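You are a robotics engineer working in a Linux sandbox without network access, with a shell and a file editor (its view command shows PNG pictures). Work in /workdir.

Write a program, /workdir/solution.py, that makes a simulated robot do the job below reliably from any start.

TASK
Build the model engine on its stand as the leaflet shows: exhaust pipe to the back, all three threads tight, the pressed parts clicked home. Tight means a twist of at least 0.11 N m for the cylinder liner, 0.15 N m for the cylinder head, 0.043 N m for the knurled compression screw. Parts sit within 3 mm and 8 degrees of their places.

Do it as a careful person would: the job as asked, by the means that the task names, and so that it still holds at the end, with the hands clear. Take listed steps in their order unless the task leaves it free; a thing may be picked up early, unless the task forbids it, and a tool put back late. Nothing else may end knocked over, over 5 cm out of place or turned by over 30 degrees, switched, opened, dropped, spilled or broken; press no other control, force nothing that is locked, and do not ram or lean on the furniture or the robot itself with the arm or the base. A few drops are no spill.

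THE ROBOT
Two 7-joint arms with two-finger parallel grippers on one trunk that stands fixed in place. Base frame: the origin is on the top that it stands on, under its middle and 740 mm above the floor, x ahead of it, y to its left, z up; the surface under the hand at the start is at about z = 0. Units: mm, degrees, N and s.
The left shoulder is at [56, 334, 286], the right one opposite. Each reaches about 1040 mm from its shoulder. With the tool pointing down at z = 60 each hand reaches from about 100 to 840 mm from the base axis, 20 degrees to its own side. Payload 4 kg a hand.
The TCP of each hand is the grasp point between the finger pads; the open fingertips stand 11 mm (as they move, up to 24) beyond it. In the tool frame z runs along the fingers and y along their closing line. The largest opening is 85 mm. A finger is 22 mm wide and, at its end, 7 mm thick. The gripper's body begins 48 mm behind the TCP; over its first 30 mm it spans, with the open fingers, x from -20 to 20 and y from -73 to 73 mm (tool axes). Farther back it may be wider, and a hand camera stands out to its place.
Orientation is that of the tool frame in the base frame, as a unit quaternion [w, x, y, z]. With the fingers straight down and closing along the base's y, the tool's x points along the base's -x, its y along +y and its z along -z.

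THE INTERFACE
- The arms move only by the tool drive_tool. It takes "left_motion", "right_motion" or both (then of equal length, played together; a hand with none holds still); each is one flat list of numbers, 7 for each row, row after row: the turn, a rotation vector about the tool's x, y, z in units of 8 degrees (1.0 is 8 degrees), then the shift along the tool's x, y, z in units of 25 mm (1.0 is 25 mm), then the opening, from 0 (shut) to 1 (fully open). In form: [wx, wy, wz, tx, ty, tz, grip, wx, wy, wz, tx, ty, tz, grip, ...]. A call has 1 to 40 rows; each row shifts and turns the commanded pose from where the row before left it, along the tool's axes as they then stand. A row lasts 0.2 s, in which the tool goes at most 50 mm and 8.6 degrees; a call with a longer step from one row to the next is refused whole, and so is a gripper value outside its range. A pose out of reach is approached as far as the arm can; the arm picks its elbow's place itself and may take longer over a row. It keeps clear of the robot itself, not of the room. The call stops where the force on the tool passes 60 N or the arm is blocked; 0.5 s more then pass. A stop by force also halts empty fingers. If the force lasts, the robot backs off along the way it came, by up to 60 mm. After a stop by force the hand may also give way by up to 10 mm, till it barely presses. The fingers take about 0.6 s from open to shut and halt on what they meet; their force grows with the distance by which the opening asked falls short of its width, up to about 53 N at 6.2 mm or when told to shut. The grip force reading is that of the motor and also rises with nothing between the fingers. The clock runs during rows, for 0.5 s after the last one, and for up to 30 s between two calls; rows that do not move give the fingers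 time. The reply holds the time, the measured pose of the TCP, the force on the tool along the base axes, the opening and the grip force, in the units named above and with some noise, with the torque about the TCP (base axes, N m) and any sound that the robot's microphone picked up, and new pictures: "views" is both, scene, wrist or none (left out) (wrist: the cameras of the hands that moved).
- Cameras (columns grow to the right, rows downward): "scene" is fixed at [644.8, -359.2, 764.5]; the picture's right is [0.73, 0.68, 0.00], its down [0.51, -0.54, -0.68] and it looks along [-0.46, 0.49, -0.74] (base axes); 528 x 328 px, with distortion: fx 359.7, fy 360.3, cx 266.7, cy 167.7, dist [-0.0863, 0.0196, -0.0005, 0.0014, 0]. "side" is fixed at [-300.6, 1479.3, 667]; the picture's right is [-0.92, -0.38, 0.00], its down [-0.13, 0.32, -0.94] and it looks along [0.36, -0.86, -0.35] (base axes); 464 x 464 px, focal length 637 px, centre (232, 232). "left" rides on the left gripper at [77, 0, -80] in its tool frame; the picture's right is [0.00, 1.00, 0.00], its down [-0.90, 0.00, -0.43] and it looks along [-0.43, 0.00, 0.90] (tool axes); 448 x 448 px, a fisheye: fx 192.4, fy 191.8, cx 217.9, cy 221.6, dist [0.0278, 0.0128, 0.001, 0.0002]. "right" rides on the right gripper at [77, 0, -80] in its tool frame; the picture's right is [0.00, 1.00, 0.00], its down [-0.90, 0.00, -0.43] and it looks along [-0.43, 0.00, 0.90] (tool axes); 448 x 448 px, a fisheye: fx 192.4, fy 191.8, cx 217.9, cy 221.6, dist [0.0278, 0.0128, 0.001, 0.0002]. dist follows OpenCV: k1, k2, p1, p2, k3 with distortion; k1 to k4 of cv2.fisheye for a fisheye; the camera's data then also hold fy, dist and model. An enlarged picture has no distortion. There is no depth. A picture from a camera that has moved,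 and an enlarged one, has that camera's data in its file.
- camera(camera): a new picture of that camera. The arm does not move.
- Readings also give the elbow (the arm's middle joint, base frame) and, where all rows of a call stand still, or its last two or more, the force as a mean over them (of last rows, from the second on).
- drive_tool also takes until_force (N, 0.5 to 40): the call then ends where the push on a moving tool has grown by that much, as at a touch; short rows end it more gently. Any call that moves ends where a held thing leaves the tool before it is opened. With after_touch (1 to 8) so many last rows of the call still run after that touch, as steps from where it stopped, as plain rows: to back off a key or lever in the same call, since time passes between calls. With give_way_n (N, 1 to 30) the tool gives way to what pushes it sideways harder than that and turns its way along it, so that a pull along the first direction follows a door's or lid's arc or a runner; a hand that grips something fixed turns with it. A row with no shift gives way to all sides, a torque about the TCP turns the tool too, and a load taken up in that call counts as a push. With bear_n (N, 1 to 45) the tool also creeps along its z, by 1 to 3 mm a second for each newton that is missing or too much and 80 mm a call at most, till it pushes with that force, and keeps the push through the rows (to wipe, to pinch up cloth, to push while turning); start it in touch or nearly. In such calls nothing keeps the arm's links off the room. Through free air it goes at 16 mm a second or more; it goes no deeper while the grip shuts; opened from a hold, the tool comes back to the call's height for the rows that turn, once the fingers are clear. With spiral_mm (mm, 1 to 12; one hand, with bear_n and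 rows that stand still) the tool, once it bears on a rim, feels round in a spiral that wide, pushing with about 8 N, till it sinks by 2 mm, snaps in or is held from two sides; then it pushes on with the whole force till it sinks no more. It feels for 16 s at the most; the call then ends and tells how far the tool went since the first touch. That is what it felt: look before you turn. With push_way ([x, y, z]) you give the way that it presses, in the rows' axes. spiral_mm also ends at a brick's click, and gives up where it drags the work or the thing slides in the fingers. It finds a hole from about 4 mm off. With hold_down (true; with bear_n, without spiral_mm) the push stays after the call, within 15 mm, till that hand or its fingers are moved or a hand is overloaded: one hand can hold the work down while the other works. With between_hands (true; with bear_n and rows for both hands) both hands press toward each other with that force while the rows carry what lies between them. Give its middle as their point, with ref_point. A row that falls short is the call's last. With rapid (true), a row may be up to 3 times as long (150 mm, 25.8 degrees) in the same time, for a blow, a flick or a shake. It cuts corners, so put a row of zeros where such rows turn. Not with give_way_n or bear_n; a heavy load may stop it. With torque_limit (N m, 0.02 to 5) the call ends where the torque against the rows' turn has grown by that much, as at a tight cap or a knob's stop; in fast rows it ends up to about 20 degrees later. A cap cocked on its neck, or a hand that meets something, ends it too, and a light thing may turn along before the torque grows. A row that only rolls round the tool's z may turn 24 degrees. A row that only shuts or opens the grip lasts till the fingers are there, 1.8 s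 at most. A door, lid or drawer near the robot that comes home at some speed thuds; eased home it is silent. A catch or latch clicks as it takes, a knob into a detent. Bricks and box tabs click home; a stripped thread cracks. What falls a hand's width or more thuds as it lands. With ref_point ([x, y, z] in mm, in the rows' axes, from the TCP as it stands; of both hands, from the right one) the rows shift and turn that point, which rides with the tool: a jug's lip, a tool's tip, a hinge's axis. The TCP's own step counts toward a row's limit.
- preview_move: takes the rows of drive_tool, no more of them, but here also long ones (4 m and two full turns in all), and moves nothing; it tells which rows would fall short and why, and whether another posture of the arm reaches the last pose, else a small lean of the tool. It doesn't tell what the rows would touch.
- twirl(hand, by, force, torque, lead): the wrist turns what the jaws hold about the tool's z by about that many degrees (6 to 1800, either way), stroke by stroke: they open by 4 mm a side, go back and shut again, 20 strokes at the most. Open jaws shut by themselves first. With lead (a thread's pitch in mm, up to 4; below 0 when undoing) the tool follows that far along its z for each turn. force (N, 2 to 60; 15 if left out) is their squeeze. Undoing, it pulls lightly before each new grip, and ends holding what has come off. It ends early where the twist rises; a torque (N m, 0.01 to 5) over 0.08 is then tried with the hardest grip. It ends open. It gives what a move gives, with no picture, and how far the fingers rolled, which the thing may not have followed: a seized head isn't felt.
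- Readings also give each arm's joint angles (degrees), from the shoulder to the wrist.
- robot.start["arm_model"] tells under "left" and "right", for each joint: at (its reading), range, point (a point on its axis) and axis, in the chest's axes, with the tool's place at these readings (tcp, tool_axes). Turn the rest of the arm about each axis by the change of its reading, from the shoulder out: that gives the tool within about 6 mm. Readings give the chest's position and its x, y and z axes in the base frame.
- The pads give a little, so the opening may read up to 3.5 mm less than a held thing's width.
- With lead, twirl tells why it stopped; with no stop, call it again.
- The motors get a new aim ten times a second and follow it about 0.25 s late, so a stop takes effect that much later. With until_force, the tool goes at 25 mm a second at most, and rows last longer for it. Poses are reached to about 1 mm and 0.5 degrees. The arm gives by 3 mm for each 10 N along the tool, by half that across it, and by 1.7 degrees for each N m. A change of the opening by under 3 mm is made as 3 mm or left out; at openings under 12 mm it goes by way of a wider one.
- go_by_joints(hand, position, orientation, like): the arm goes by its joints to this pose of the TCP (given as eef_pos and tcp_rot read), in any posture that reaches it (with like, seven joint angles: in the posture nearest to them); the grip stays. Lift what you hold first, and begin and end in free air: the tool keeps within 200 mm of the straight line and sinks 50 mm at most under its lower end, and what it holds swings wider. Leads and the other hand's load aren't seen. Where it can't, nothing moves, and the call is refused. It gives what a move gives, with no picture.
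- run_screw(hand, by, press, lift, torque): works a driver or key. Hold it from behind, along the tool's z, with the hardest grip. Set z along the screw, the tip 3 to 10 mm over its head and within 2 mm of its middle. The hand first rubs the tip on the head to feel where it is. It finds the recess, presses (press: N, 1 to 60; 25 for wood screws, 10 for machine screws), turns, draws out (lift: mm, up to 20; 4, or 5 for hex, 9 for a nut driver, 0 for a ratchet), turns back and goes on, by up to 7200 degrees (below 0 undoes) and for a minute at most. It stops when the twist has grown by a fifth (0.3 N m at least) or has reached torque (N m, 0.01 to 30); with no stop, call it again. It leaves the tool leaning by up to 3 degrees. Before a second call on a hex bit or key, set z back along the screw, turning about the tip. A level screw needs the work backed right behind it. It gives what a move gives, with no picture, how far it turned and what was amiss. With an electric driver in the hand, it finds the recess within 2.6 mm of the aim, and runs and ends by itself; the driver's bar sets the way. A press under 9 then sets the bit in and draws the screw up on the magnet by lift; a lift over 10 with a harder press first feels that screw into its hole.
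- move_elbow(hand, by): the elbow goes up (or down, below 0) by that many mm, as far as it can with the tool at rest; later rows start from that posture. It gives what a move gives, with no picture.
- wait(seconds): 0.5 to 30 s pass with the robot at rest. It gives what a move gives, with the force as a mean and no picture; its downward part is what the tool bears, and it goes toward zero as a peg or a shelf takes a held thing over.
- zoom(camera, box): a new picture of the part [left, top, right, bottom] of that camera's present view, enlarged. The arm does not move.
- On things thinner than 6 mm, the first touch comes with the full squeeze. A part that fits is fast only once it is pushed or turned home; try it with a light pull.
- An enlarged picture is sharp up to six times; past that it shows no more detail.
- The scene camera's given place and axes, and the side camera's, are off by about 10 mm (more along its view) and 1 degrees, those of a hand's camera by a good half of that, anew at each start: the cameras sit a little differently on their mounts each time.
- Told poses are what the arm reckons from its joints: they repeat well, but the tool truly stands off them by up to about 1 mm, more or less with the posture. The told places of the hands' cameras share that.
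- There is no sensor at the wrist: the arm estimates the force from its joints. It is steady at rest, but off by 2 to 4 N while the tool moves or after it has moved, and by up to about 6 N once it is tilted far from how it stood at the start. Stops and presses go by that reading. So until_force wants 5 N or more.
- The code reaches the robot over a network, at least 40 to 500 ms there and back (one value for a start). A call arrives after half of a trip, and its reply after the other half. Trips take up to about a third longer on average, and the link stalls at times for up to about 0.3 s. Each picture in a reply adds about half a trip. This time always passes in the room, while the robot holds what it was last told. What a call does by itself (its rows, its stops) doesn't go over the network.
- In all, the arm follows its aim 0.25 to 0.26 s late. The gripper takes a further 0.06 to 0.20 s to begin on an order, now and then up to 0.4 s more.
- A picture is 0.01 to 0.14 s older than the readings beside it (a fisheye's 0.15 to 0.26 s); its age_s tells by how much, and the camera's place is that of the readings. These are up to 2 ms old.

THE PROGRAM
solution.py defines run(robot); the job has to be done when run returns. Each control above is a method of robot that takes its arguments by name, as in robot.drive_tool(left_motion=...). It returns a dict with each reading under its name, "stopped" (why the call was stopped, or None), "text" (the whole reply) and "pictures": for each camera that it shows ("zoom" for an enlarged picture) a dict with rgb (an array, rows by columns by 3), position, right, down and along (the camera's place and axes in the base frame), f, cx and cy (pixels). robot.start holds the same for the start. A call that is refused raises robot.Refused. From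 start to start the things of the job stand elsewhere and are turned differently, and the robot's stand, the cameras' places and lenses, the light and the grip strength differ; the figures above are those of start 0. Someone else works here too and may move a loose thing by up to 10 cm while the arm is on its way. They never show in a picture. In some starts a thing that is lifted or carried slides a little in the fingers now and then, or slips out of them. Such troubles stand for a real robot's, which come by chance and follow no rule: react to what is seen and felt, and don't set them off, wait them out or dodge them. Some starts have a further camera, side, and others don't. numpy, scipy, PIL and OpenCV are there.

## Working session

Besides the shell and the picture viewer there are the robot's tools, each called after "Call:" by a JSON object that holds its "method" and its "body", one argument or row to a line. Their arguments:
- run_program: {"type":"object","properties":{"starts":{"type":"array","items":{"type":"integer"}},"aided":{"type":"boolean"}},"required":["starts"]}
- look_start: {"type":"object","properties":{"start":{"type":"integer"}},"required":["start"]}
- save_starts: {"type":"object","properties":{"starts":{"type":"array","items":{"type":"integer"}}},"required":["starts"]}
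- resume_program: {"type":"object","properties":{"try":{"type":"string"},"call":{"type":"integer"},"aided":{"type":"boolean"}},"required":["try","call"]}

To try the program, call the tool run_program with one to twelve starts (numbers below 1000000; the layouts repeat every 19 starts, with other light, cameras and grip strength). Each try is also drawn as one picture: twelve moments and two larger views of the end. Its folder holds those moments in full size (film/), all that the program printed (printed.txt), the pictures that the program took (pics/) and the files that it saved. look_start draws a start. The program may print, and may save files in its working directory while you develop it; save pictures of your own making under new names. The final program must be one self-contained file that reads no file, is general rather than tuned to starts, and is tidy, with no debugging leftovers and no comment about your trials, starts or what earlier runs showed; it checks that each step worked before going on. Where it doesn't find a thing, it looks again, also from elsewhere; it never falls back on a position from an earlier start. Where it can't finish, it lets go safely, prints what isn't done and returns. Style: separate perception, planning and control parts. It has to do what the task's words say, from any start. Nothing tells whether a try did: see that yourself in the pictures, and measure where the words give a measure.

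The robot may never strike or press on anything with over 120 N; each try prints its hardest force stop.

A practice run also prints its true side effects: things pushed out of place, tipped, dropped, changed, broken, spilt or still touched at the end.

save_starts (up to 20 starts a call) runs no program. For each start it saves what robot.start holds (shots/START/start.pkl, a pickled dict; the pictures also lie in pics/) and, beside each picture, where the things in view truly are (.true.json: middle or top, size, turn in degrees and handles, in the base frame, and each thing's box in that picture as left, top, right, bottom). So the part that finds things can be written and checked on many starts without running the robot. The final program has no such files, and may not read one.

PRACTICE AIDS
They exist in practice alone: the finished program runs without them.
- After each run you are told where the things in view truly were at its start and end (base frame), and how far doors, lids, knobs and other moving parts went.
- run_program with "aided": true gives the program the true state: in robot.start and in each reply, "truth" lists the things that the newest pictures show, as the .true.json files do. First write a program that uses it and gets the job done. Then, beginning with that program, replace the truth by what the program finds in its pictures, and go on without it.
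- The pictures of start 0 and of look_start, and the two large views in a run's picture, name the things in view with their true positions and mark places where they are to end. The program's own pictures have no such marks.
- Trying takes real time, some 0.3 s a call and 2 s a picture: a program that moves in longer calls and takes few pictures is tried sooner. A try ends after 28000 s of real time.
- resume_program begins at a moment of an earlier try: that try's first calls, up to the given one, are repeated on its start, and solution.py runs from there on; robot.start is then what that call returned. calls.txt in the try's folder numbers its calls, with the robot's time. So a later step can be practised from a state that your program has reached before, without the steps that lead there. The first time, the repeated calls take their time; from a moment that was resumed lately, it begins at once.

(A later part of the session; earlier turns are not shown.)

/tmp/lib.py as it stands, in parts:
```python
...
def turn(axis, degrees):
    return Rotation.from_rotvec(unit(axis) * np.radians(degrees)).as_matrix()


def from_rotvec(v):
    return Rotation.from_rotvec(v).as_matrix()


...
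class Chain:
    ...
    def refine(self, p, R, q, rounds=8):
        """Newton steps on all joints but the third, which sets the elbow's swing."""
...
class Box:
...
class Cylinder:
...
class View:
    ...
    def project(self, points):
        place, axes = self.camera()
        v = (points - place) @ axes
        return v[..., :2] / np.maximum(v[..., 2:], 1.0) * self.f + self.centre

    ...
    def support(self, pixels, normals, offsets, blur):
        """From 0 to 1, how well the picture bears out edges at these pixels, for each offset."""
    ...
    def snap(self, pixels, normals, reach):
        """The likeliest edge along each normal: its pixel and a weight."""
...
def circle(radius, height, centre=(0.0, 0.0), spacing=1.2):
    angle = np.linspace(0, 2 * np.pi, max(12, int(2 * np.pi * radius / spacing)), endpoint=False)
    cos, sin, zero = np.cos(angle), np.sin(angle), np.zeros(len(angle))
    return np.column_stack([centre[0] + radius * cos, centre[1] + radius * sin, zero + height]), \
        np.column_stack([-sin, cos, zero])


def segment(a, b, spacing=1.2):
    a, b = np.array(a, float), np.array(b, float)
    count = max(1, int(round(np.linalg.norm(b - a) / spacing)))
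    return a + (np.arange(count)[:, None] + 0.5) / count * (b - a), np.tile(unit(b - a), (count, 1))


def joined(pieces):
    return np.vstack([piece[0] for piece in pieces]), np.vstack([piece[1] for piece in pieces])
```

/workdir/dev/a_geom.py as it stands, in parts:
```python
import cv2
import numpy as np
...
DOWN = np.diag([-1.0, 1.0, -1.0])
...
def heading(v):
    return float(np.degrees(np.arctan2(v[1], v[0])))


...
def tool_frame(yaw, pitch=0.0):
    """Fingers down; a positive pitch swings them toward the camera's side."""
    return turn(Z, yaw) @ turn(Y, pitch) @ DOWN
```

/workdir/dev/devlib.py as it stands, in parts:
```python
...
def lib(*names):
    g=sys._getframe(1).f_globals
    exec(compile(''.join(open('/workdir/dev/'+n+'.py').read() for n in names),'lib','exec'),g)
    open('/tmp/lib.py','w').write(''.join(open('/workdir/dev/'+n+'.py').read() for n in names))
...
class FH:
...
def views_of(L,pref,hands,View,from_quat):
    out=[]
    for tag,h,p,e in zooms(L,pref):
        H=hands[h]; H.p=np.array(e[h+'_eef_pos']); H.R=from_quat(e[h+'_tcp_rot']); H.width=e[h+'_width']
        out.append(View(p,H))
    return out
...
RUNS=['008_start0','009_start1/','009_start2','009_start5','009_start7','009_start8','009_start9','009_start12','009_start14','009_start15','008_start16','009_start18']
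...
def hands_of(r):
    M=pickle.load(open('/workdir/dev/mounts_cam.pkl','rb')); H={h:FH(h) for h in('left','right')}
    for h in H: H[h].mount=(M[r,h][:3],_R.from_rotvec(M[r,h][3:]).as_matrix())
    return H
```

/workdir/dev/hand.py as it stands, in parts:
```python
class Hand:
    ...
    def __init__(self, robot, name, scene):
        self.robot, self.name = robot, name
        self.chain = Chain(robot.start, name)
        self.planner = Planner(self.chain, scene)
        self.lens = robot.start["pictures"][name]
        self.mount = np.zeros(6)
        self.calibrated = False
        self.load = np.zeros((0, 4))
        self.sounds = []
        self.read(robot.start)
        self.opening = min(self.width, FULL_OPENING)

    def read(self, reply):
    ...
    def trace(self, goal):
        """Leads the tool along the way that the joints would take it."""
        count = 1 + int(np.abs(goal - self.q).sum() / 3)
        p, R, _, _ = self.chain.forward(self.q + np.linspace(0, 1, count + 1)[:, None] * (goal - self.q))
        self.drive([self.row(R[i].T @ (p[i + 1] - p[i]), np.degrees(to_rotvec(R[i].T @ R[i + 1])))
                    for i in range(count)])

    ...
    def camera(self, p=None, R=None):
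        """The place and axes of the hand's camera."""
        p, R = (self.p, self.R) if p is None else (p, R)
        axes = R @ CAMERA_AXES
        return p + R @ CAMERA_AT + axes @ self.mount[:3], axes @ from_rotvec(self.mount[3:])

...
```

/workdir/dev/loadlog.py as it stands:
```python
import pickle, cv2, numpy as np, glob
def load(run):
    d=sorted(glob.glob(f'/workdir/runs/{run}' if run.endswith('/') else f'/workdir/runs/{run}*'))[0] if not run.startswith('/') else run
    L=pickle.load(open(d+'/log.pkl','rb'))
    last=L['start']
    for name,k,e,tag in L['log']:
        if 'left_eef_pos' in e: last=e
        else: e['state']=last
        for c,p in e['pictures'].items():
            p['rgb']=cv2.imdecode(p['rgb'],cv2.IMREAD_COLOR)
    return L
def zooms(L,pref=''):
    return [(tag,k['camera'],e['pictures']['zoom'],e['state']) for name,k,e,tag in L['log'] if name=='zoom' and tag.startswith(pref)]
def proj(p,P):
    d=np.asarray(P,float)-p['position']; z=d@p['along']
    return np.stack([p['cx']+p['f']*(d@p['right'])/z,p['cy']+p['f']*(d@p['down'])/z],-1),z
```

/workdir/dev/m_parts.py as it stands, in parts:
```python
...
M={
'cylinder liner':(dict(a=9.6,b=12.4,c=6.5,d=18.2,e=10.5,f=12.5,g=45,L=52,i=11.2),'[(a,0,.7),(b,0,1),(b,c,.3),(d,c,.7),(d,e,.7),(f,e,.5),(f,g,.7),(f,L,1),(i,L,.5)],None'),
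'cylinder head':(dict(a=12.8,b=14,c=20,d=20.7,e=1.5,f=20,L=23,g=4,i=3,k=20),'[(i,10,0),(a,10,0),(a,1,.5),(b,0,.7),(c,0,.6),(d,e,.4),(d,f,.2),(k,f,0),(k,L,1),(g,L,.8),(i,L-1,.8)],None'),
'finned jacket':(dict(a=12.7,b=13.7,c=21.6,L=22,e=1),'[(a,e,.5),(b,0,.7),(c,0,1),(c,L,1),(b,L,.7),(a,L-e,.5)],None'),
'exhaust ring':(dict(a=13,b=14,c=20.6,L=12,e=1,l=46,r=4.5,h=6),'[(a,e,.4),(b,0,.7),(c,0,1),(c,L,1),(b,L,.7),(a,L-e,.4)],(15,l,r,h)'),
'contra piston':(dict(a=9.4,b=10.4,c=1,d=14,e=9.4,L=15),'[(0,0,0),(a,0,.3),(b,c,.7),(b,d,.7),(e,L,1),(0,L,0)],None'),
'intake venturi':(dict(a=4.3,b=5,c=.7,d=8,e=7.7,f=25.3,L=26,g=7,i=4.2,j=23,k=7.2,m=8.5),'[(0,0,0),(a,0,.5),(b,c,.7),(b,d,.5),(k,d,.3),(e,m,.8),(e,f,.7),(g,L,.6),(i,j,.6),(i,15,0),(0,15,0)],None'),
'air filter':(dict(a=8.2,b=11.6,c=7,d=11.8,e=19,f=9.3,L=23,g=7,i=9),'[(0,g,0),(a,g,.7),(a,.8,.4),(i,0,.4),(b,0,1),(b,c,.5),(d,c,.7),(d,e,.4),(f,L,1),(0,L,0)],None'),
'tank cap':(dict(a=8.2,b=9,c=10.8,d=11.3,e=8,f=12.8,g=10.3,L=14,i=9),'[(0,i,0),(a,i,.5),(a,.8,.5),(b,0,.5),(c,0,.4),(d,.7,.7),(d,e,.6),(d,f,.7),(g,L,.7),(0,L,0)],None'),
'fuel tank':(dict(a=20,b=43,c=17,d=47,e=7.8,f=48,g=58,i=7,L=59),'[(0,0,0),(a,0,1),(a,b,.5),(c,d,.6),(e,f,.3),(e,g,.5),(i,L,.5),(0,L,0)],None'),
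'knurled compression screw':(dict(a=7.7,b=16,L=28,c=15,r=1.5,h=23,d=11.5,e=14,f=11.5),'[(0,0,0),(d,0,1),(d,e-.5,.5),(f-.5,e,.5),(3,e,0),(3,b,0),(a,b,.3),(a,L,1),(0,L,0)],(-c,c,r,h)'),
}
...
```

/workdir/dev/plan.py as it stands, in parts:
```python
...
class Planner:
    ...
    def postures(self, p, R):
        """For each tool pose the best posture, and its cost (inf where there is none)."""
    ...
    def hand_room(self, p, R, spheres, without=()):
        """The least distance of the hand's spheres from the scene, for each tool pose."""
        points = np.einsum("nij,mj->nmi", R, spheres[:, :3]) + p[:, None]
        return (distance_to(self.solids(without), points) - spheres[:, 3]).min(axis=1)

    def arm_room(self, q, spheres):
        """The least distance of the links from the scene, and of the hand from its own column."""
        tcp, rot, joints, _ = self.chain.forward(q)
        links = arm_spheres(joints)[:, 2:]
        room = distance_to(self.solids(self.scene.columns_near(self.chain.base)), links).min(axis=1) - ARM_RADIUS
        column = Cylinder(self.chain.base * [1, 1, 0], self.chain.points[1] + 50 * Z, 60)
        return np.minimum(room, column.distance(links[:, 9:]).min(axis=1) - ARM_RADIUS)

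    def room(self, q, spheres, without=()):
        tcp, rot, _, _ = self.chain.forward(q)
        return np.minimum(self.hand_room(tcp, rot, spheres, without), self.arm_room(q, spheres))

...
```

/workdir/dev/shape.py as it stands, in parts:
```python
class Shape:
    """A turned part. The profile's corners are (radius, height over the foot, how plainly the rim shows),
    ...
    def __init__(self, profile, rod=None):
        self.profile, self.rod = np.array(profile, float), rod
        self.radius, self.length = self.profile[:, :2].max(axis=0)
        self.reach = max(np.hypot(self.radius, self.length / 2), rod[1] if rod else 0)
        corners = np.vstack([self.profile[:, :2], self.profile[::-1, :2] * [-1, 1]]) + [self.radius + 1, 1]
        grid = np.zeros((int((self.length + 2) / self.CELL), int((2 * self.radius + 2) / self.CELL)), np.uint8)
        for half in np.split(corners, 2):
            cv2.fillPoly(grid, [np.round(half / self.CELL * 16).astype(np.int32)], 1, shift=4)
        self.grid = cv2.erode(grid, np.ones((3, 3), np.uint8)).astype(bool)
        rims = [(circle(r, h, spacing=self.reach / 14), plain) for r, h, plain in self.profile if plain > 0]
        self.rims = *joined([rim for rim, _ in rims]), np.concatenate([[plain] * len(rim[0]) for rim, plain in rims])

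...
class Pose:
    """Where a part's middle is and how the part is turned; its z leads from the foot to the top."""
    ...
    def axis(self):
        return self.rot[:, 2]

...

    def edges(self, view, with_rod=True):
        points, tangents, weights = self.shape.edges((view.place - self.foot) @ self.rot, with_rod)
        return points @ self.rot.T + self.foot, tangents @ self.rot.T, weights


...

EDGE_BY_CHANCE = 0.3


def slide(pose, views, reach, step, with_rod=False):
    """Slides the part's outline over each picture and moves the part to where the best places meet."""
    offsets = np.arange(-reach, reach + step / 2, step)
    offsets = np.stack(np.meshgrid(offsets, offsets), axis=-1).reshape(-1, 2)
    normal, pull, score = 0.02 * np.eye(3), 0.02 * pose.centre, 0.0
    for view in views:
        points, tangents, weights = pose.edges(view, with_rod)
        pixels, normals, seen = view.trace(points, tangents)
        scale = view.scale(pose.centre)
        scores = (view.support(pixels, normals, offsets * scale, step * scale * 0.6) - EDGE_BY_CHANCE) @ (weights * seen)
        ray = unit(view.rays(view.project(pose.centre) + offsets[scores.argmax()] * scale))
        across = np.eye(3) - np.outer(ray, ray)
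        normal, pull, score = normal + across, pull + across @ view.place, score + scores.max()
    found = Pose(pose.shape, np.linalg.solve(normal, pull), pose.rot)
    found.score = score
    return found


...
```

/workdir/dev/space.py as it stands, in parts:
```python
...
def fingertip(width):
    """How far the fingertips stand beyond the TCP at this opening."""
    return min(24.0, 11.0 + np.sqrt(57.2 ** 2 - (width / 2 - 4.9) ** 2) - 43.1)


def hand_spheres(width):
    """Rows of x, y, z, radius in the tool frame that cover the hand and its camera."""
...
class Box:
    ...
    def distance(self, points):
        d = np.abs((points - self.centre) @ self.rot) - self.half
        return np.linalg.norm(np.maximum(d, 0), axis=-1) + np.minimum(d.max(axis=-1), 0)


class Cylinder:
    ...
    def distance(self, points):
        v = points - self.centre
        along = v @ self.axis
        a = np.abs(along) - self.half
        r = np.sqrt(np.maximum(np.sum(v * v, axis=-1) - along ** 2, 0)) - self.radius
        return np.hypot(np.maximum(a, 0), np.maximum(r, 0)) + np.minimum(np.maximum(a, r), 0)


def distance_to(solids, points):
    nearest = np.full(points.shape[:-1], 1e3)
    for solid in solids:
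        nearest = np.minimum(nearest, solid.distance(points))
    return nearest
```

View /tmp/v.png

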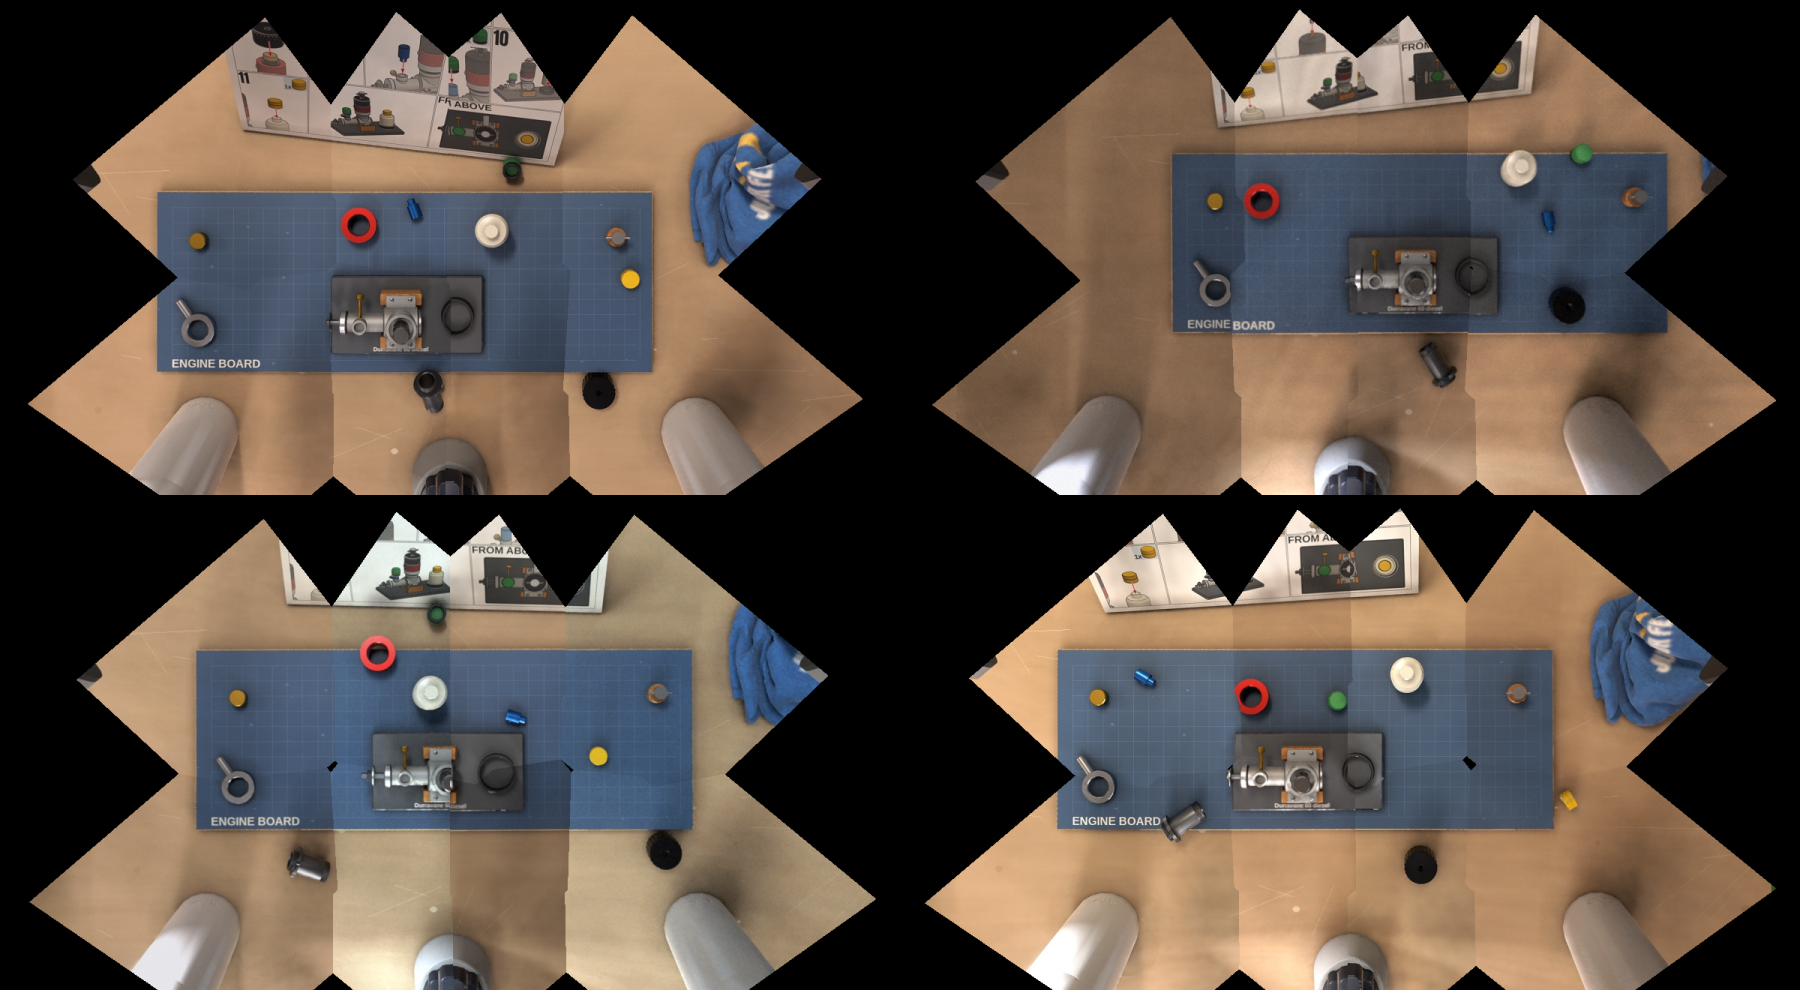

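```bash
cd /workdir/dev; cat > parts.py <<'E'


# ----------------------------------------------------------------------------
# The kit: its parts and the stand
# ----------------------------------------------------------------------------

class Part:
    """A part of the kit. The pads may hold it between the heights of the band; for fitting it,
    the fingertips come down to the hold. A part with no top and no foot is even."""

    def __init__(self, name, shape, width, band, hold, squeeze=7.0, even=False):
        self.name, self.shape, self.width, self.band = name, shape, width, band
        self.hold, self.squeeze, self.even = hold, squeeze, even


LINER = Part("cylinder liner", Shape([
    (10.3, 0, .7), (12.4, 0, 1), (12.4, 6, .3), (18.4, 6, .7), (18.4, 10.1, .7), (12.6, 10.1, .5), (12.6, 44.2, .7),
    (12.6, 51.8, 1), (11.1, 51.8, .5)]), 25.2, (16, 50), 30)
RING = Part("exhaust ring", Shape([
    (13.3, 1.1, .4), (14.1, 0, .7), (20.8, 0, 1), (20.8, 12, 1), (14.1, 12, .7), (13.3, 10.9, .4)],
    rod=(15, 46, 4.5, 6)), 41.6, (0, 12), 3, even=True)
JACKET = Part("finned jacket", Shape([
    (13.1, 1.1, .5), (14, 0, .7), (22, 0, 1), (22, 21.8, 1), (14, 21.8, .7), (13.1, 20.7, .5)]),
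    44, (0, 22), 5, even=True)
PISTON = Part("contra piston", Shape([
    (0, 0, 0), (9.4, 0, .3), (10.5, .9, .7), (10.5, 14.1, .7), (9.6, 15.1, 1), (0, 15.1, 0)]),
    21, (1, 14), 9, even=True)
HEAD = Part("cylinder head", Shape([
    (3.4, 10, 0), (12.9, 10, 0), (12.9, 1, .5), (14, 0, .7), (20.9, 0, 1), (21, 20.2, .2), (20.7, 22.8, 1),
    (4.3, 22.8, .8), (3.4, 21.8, .8)]), 42, (0, 23), 6)
SCREW = Part("compression screw", Shape([
    (0, 0, 0), (3, 0, .7), (3, 16, 0), (8.1, 16, .3), (8.1, 27.8, 1), (0, 27.8, 0)],
    rod=(-15, 15, 1.2, 23.8)), 16.2, (16, 28), 18)
VENTURI = Part("venturi", Shape([
    (0, 0, 0), (4.1, 0, .5), (4.85, .6, .7), (4.85, 8, .5), (7.9, 8.1, 1), (7.9, 25.7, .7), (7.5, 25.9, .6),
    (4.4, 23.5, .6), (4.4, 15, 0), (0, 15, 0)]), 15.8, (8, 26), 13)
FILTER = Part("air filter", Shape([
    (0, 7, 0), (8.4, 7, .7), (8.4, .6, .4), (8.9, 0, .4), (11.9, 0, 1), (12, 6.8, 1), (12, 18.2, .4), (10, 22.1, 1),
    (0, 22.1, 0)]), 24, (0, 18), 4, squeeze=3.0)
TANK = Part("fuel tank", Shape([
    (0, 0, 0), (20, 0, 1), (20, 42.8, .3), (17.1, 47.7, .7), (8, 48, .3), (8, 57, .4), (7.2, 57.8, .5), (0, 57.8, 0)]),
    40, (0, 43), 23, squeeze=3.0)
CAP = Part("tank cap", Shape([
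    (0, 9, 0), (8.3, 9, .5), (8.3, .8, .5), (9.1, 0, .5), (11.2, 0, .4), (11.5, .7, .7), (11.5, 8.1, .6),
    (11.5, 13.1, .7), (10.6, 14.3, .7), (0, 14.3, 0)]), 23, (0, 13), 3, squeeze=3.0)
KIT = (LINER, RING, JACKET, PISTON, HEAD, SCREW, VENTURI, FILTER, TANK, CAP)


class Stand:
    """The stand with the crankcase. Its origin is under the plate's middle, x leads to the back
    and y to the propeller shaft."""

    BORE, INTAKE, CRADLE = np.array([[0, 10.3, 68.4], [0, 58.3, 60.1], [0, -64.2, 26.2]])
    PLATE = 12.6

    def __init__(self, origin, yaw):
        self.origin, self.yaw, self.rot = np.array(origin, float), yaw, turn(Z, yaw)

    def at(self, point):
        return self.origin + np.asarray(point, float) @ self.rot.T

    def edges(self):
        corners = np.array([[-1, -1], [1, -1], [1, 1], [-1, 1], [-1, -1]]) * [48.7, 98.4]
        lines = [segment([*a, self.PLATE], [*b, self.PLATE], 3.5) for a, b in zip(corners, corners[1:])]
        for (x, y, z), radii in ((self.BORE, (17.3, 13.9)), (self.INTAKE, (8.4, 5.6)), (self.CRADLE, (24.0, 20.5)),
                                 (self.BORE + 18.5 * Z, (9.2,))):
            lines += [circle(radius, z, (x, y), 1.7) for radius in radii]
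        for x, y, z in ((32.9, 25.1, 35.8), (32.2, 17.6, 39.6)):
            for side in (-1, 1):
                lines.append(segment([side * x, 10.4 - y, z], [side * x, 10.4 + y, z], 2))
                lines += [segment([side * x, 10.4 + end, z], [side * (x - 10), 10.4 + end, z], 1.4) for end in (-y, y)]
        points, tangents = joined(lines)
        return self.at(points), tangents @ self.rot.T

    def solids(self):
        posts = [Cylinder(self.at(top * [1, 1, 0]), self.at(top), radius) for top, radius in
                 ((self.BORE, 19), (self.BORE + 20 * Z, 10), (self.INTAKE, 9), (self.CRADLE, 24.5))]
        return posts + [Box(self.at([0, 0, 6.5]), [100, 200, 13], self.rot), Box(self.at([0, 10, 21]), [68, 52, 42], self.rot),
                        Cylinder(self.at([0, -16, 38]), self.at([0, 33, 38]), 21),
                        Cylinder(self.at([0, 33, 38]), self.at([0, 110, 38]), 15),
                        Cylinder(self.at([0, 58, 49]), self.at([46, 58, 49]), 5)]


def calibrate(hand, views, stand):
    """Finds the stand and the true seat of the hand's camera together. Returns the stand and how well it fits."""
    def state(x):
        hand.mount = x[:3], from_rotvec(np.radians(x[3:6]))
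        return Stand(stand.origin + x[6:9], stand.yaw + x[9])

    def errors(x):
        points = state(x).edges()[0]
        gaps = [np.sum((view.project(points) - found) * normals, axis=1) * weight
                for view, (found, normals, weight) in zip(views, matches)]
        return np.concatenate(gaps + [x * [.2, .2, .15, 2, 2, 2, .05, .05, .3, .3]])

    x, offsets = np.zeros(10), square_grid(40, 2)
    for reach, sliding in ((2.5, True), (2.5, True), (2.5, False), (2, False), (1.5, False), (1.2, False)):
        points, tangents = state(x).edges()
        matches = []
        for view in views:
            pixels, normals, seen = view.trace(points, tangents)
            if sliding:
                pixels = pixels + offsets[np.argmax(view.support(pixels, normals, offsets, 2.0) @ seen)]
            found, strength = view.snap(pixels, normals, reach)
            matches.append((found, normals, np.sqrt(strength) * (seen > 0)))
        x = least_squares(errors, x, loss="soft_l1" if sliding else "cauchy", f_scale=0.5 * reach, max_nfev=12).x
    stand = state(x)
    return stand, min(stand_fit(stand, view) for view in views)


def stand_fit(stand, view):
    pixels, normals, seen = view.trace(*stand.edges())
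    return float(view.support(pixels, normals, np.zeros((1, 2)), 1.5)[0] @ seen / max(seen.sum(), 1.0))
E
python3 - <<'E'
s=open('shape.py').read()
s=s.replace('''    offsets = np.arange(-reach, reach + step / 2, step)
    offsets = np.stack(np.meshgrid(offsets, offsets), axis=-1).reshape(-1, 2)
''','''    offsets = square_grid(reach, step)
''').replace('''EDGE_BY_CHANCE = 0.3
''','''def square_grid(reach, step):
    line = np.arange(-(reach // step), reach // step + 1) * step
    return np.stack(np.meshgrid(line, line), axis=-1).reshape(-1, 2)


EDGE_BY_CHANCE = 0.3
''').replace('''    def edges(self, view, with_rod=True):
        points, tangents, weights = self.shape.edges((view''','''    def carried(self, p, R):
        """This pose, given in a frame at p and R, in the frame around that one."""
        return Pose(self.shape, p + R @ self.centre, R @ self.rot)

    def seen_from(self, p, R):
        return Pose(self.shape, (self.centre - p) @ R, R.T @ self.rot)

    def solids(self):
        solids = [Cylinder(self.at(low), self.at(high), radius) for radius, low, high in self.shape.drums]
        if self.shape.rod:
            start, end, radius, height = self.shape.rod
            solids.append(Cylinder(*(self.at(height) + x * self.rot[:, 0] for x in (start, end)), radius))
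        return solids

    def bottom(self):
        """The height of the part's lowest point."""
        lean = np.sqrt(max(0.0, 1 - self.axis[2] ** 2))
        return min(self.at(height)[2] - radius * lean for radius, height, _ in self.shape.profile)

    def edges(self, view, with_rod=True):
        points, tangents, weights = self.shape.edges((view''').replace('''        rims = [(circle''','''        self.drums = [(max(a[0], b[0]), a[1], b[1]) for a, b in zip(self.profile, self.profile[1:]) if b[1] > a[1]]
        rims = [(circle''')
open('shape.py','w').write(s)
s=open('hand.py').read()
s=s.replace("self.mount = np.zeros(6)","self.mount = np.zeros(3), np.eye(3)").replace("axes @ self.mount[:3], axes @ from_rotvec(self.mount[3:])","axes @ self.mount[0], axes @ self.mount[1]")
open('hand.py','w').write(s)
E
cat > t_cal.py <<'E'
from devlib import *
lib('a_geom','kin','space','view','shape','parts')
rng=np.random.default_rng(0)
for r in RUNS[:7]:
    L=load(r); H={h:FH(h) for h in('left','right')}; V=views_of(L,'stand',H,View,from_quat); T={t['name']:t for t in L['start']['truth']}
    o=np.array(T['engine crankcase']['centre'])*[1,1,0]+[0,-5,15]
    for h in H:
        t=time.time(); s,f=calibrate(H[h],[v for v in V if v.hand.name==h],Stand(o+rng.normal(0,5,3)*[1,1,0],rng.normal(0,1)))
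        print(r,h,s.origin-o,'%.2f fit %.2f'%(s.yaw,f),H[h].mount[0]-hands_of(r)[h].mount[0],'%.1fs'%(time.time()-t))
E
python3 t_cal.py
```

```text
008_start0 left [-0.37 -0.25 -1.51] -2.61 fit 0.71 [ 3.16 -1.14  2.23] 1.0s
008_start0 right [0.74 0.48 0.02] 3.14 fit 0.76 [-2.05  0.07  0.99] 1.0s
009_start1/ left [-0.78 -0.23  0.49] 0.52 fit 0.62 [-0.54 -0.99  0.47] 1.1s
009_start1/ right [ 0.18 -0.85 -0.06] 0.41 fit 0.61 [-1.04  1.26 -1.71] 1.2s
009_start2 left [-0.73 -1.18 -0.88] 0.13 fit 0.61 [ 0.51 -0.06 -0.39] 1.2s
009_start2 right [ 0.09 -0.61  0.87] 0.88 fit 0.56 [-1.16  0.06  0.05] 1.0s
009_start5 left [-0.63  0.1   0.6 ] 0.97 fit 0.60 [-1.01  0.03 -0.36] 1.0s
009_start5 right [-0.82 -0.04  0.16] 1.22 fit 0.55 [-1.3   1.02 -1.29] 1.0s
009_start7 left [-0.07 -0.77 -0.37] 0.73 fit 0.55 [-1.46  0.24 -0.95] 1.1s
009_start7 right [ 0.17 -0.57  0.49] 0.31 fit 0.51 [-0.25 -0.15 -0.01] 1.0s
009_start8 left [ 0.24 -0.75 -1.15] 0.02 fit 0.60 [ 0.13 -0.05 -0.05] 1.0s
009_start8 right [-1.6  -0.41 -0.41] -0.40 fit 0.61 [ 0.55 -0.2   0.13] 1.0s
009_start9 left [ 0.08 -0.4  -0.54] -0.11 fit 0.59 [ 0.19  0.09 -0.5 ] 1.1s
009_start9 right [-0.66 -0.64  1.31] 0.33 fit 0.58 [-0.24  1.5  -2.01] 1.1s
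```

```bash
cd /workdir/dev; python3 - <<'E'
s=open('space.py').read()
s=s.replace('''    nearest = np.full(points.shape[:-1], 1e3)
    for solid in solids:
        nearest = np.minimum(nearest, solid.distance(points))
    return nearest''','''    """The distance of each point from the nearest solid, as far as that is under 100 mm."""
    nearest = np.full(points.shape[:-1], 100.0)
    low, high = points.reshape(-1, 3).min(axis=0), points.reshape(-1, 3).max(axis=0)
    for solid in solids:
        if solid.distance((low + high) / 2) < np.linalg.norm(high - low) / 2 + 100:
            nearest = np.minimum(nearest, solid.distance(points))
    return nearest''')
open('space.py','w').write(s)
s=open('parts.py').read()
s=s.replace("x * [.2, .2, .15, 2, 2, 2, .05, .05, .3, .3]","x * [.2, .2, .15, 2, 2, 2, .05, .05, .3, .3]")
open('parts.py','w').write(s)
E
cat > grip.py <<'E'


# ----------------------------------------------------------------------------
# Planning: grips and places to set a part down
# ----------------------------------------------------------------------------

HOVER = 60.0
PAD_HALF_WIDTH, PAD_LENGTH = 11.0, 34.0


class Grip:
    """A tool pose that takes a part. The lean is the angle between the tool and the part's axis."""

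    def __init__(self, part, pose, p, R, lean, cost):
        self.part, self.pose, self.p, self.R, self.lean, self.cost = part, pose, p, R, lean, cost
        self.held = pose.seen_from(p, R)
        self.hand = self.opening = self.posture = None


def tool_for(held, goal):
    """The tool pose that brings a part, held so, to the goal."""
    R = goal.rot @ held.rot.T
    return goal.centre - R @ held.centre, R


def load_spheres(held):
    """Spheres that cover a part in the hand."""
    angle = np.radians(np.arange(0, 360, 30))
    around = np.column_stack([np.cos(angle), np.sin(angle), 0 * angle]) @ held.rot.T
    points = [held.at(height) + (radius - 1) * around for radius, low, high in held.shape.drums if high - low > 2
              for height in np.linspace(low + 1, high - 1, 2 + int((high - low) / 14))]
    rows = [np.column_stack([np.vstack(points), np.ones(12 * len(points))])]
    if held.shape.rod:
        start, end, radius, height = held.shape.rod
        rows += [[*(held.at(height) + x * held.rot[:, 0]), radius] for x in np.linspace(start, end, 6)]
    return np.vstack(rows)


def azimuths(part, pose):
    """Frames about the part's axis, one for each closing line that is worth a try."""
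    if part.shape.rod:
        return [pose.rot @ turn(Z, angle) for angle in (0, 180, 15, -15, 165, -165)]
    base = turn(Z, heading(pose.axis)) @ turn(Y, pose.tilt)
    frames = [base @ turn(Z, angle) for angle in range(0, 360, 15)]
    return [frame for frame in frames if abs(frame[2, 1]) < 0.45]


def straight_grips(part, pose):
    """Grips along the part's axis, from its top."""
    grips = []
    for extra in (0, 3, 6):
        if part.hold + extra <= part.band[1] - 4 and pose.tilt < 58:
            p = pose.at(part.hold + extra + fingertip(part.width))
            grips += [Grip(part, pose, p, frame @ DOWN, 0.0, extra / 6 + abs(frame[2, 1]))
                      for frame in azimuths(part, pose)]
    return grips


def pad_places(part, lean):
    """Places of the part's middle between the pads, as tool x and z, and how surely each holds it."""
    x, z = square_grid(30, 1.0).T
    z = z + fingertip(part.width) - 10
    along = np.array([np.sin(np.radians(lean)), -np.cos(np.radians(lean))])
    heights = np.arange(part.band[0] + 0.25, part.band[1], 0.5) - part.shape.length / 2
    lengths = []
    for off in (-1.8, 1.8):
        u = x[:, None] + heights * along[0] - off * along[1]
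        v = fingertip(part.width) - (z[:, None] + heights * along[1] + off * along[0])
        lengths.append(0.5 * np.sum((np.abs(u) < PAD_HALF_WIDTH) & (v > 0) & (v < PAD_LENGTH), axis=1))
    sureness = np.minimum(np.minimum(*lengths), 16.0) - 0.03 * np.hypot(x, z - fingertip(part.width) + 6)
    return np.column_stack([x, 0 * x, z])[sureness > 3], sureness[sureness > 3]


def tip_heights(part, places, R, middle_height):
    """How high the fingertips' lowest corner is when the part's middle is at that height."""
    corners = np.array([[x, y * (part.width / 2 + 10), fingertip(part.width)] for x in (-11, 11) for y in (-1, 1)])
    return middle_height + (corners @ R[2]).min() - places @ R[2]


def turning_grips(part, pose, lying):
    """Grips with which the part can be set down standing, or else lying, on a flat top."""
    grips = []
    rest_height = part.shape.radius if lying else part.shape.length / 2
    for lean in range(-150, 151, 5):
        pitch = rest_pitch(lean, lying)
        frames = [frame @ turn(Y, lean) @ DOWN for frame in azimuths(part, pose)]
        frames = [R for R in frames if R[2, 2] < -0.48 and R[2, 0] > -0.75]
        if not frames or not -48 <= pitch <= 61:
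            continue
        places, sureness = pad_places(part, lean)
        spare = tip_heights(part, places, tool_frame(0, pitch), rest_height)
        for R in frames:
            room = np.minimum(spare, tip_heights(part, places, R, pose.centre[2] - pose.bottom()))
            for least in (2.0, 4.0, 8.0):
                if (room >= least).any():
                    best = np.argmax(np.where(room >= least, sureness, -1))
                    cost = 6 / sureness[best] + 1 / least + 2 * abs(R[2, 1]) + (pitch / 90) ** 2 + (1 + R[2, 2]) * 0.8
                    grips.append(Grip(part, pose, pose.centre - R @ places[best], R, lean, cost))
    return grips


def rest_pitch(lean, lying):
    return lean - np.copysign(90, lean) if lying else lean


def reachable(hand, p, R, spheres, without, least, rises=(0.0, 12.0, 30.0, HOVER)):
    """For tool poses that are come to from above: the postures over them, and their costs (inf if barred)."""
    planner = hand.planner
    room = np.min([planner.hand_room(p + rise * Z, R, spheres, without) for rise in rises], axis=0)
    cost, above = np.full(len(p), np.inf), np.zeros((len(p), 7))
    free = np.flatnonzero(room >= least)
    if len(free):
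        q, strain = planner.postures(p[free], R[free])
        above[free], found = hand.chain.refine(p[free] + rises[-1] * Z, R[free], q)
        inside = ((above[free] > hand.chain.low + 4) & (above[free] < hand.chain.high - 4)).all(axis=1)
        clear = np.minimum(planner.arm_room(q), planner.arm_room(above[free])) > 12
        wide = np.min([planner.hand_room(p[free] + rise * Z, R[free], spheres[spheres[:, 2] < -20], without)
                       for rise in (rises[0], rises[-1])], axis=0)
        cost[free] = np.where(found & inside & clear & (wide > 4), strain + 0.8 / room[free].clip(0.5) + 5 / wide.clip(1), np.inf)
    return above, cost


def feasible(grips, hand, limit=160):
    """Those of the grips that the hand can take, the best first."""
    found = []
    grips = sorted(grips, key=lambda grip: grip.cost)
    for first in range(0, len(grips), limit):
        batch = grips[first:first + limit]
        part, own = batch[0].part, batch[0].pose.solids()
        p, R = np.array([grip.p for grip in batch]), np.array([grip.R for grip in batch])
        shut = hand_spheres(part.width + 2)
        barred = (distance_to(own, np.einsum("nij,mj->nmi", R, shut[:, :3]) + p[:, None]) - shut[:, 3]).min(axis=1) < 0
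        for play, penalty in ((14, 0.0), (7, 0.4)):
            todo = np.flatnonzero(~barred)
            if not len(todo):
                break
            spheres = np.vstack([hand_spheres(part.width), hand_spheres(part.width + play)])
            above, cost = reachable(hand, p[todo], R[todo], spheres, (part,), 1.2)
            for i, posture, extra in zip(todo, above, cost):
                if np.isfinite(extra):
                    grip = copy.copy(batch[i])
                    grip.hand, grip.opening, grip.posture = hand, part.width + play, posture
                    grip.cost += extra + penalty
                    found.append(grip)
                    barred[i] = True
        if len(found) >= 12:
            break
    return sorted(found, key=lambda grip: grip.cost)


def best_goal(hand, part, held, goals, without, least=0.8, rises=(0.0, 12.0, 30.0, HOVER)):
    """Of several poses that would do for a held part, the best: the pose, the posture over it and its cost."""
    tools = [tool_for(held, goal) for goal in goals]
    p, R = np.array([tool[0] for tool in tools]), np.array([tool[1] for tool in tools])
    spheres = np.vstack([hand_spheres(part.width), hand_spheres(part.width + 9)])
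    above, cost = reachable(hand, p, R, spheres, without, least, rises)
    cost += (above[:, 6] / 200) ** 2
    best = int(np.argmin(cost))
    return goals[best], above[best], cost[best]


def rest_poses(held, spot, lying):
    """The poses, one for each heading of the hand, in which a held part rests on a spot."""
    lean = np.degrees(np.arctan2(held.axis[0], -held.axis[2]))
    height = held.shape.radius if lying else held.shape.length / 2
    poses = []
    for yaw in range(0, 360, 20):
        rot = tool_frame(yaw, rest_pitch(lean, lying)) @ held.rot
        poses.append(Pose(held.shape, spot + height * Z, rot))
    return poses
E
sed -i 's/^import cv2$/import copy\n\nimport cv2/' a_geom.py
sed -i 's/def arm_room(self, q, spheres):/def arm_room(self, q):/; s/self.arm_room(q, spheres))/self.arm_room(q))/; s/The least distance of the links from the scene, and of the hand from its own column./The least distance of the links from the scene, and of the forearm from its own column./' plan.py
python3 - <<'E'
import sys; sys.path.insert(0,'/workdir/dev')
from devlib import *
lib('a_geom','kin','space','view','shape','parts')
for lean in (30,-50,100):
    print(lean,(turn(Y,lean)@DOWN).T@Z, [np.sin(np.radians(lean)),-np.cos(np.radians(lean))], tool_frame(0,lean)[2])
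E
```

```text
30 [ 0.5   0.   -0.87] [np.float64(0.49999999999999994), np.float64(-0.8660254037844387)] [ 0.5   0.   -0.87]
-50 [-0.77  0.   -0.64] [np.float64(-0.766044443118978), np.float64(-0.6427876096865394)] [-0.77  0.   -0.64]
100 [0.98 0.   0.17] [np.float64(0.984807753012208), np.float64(0.1736481776669303)] [0.98 0.   0.17]
```

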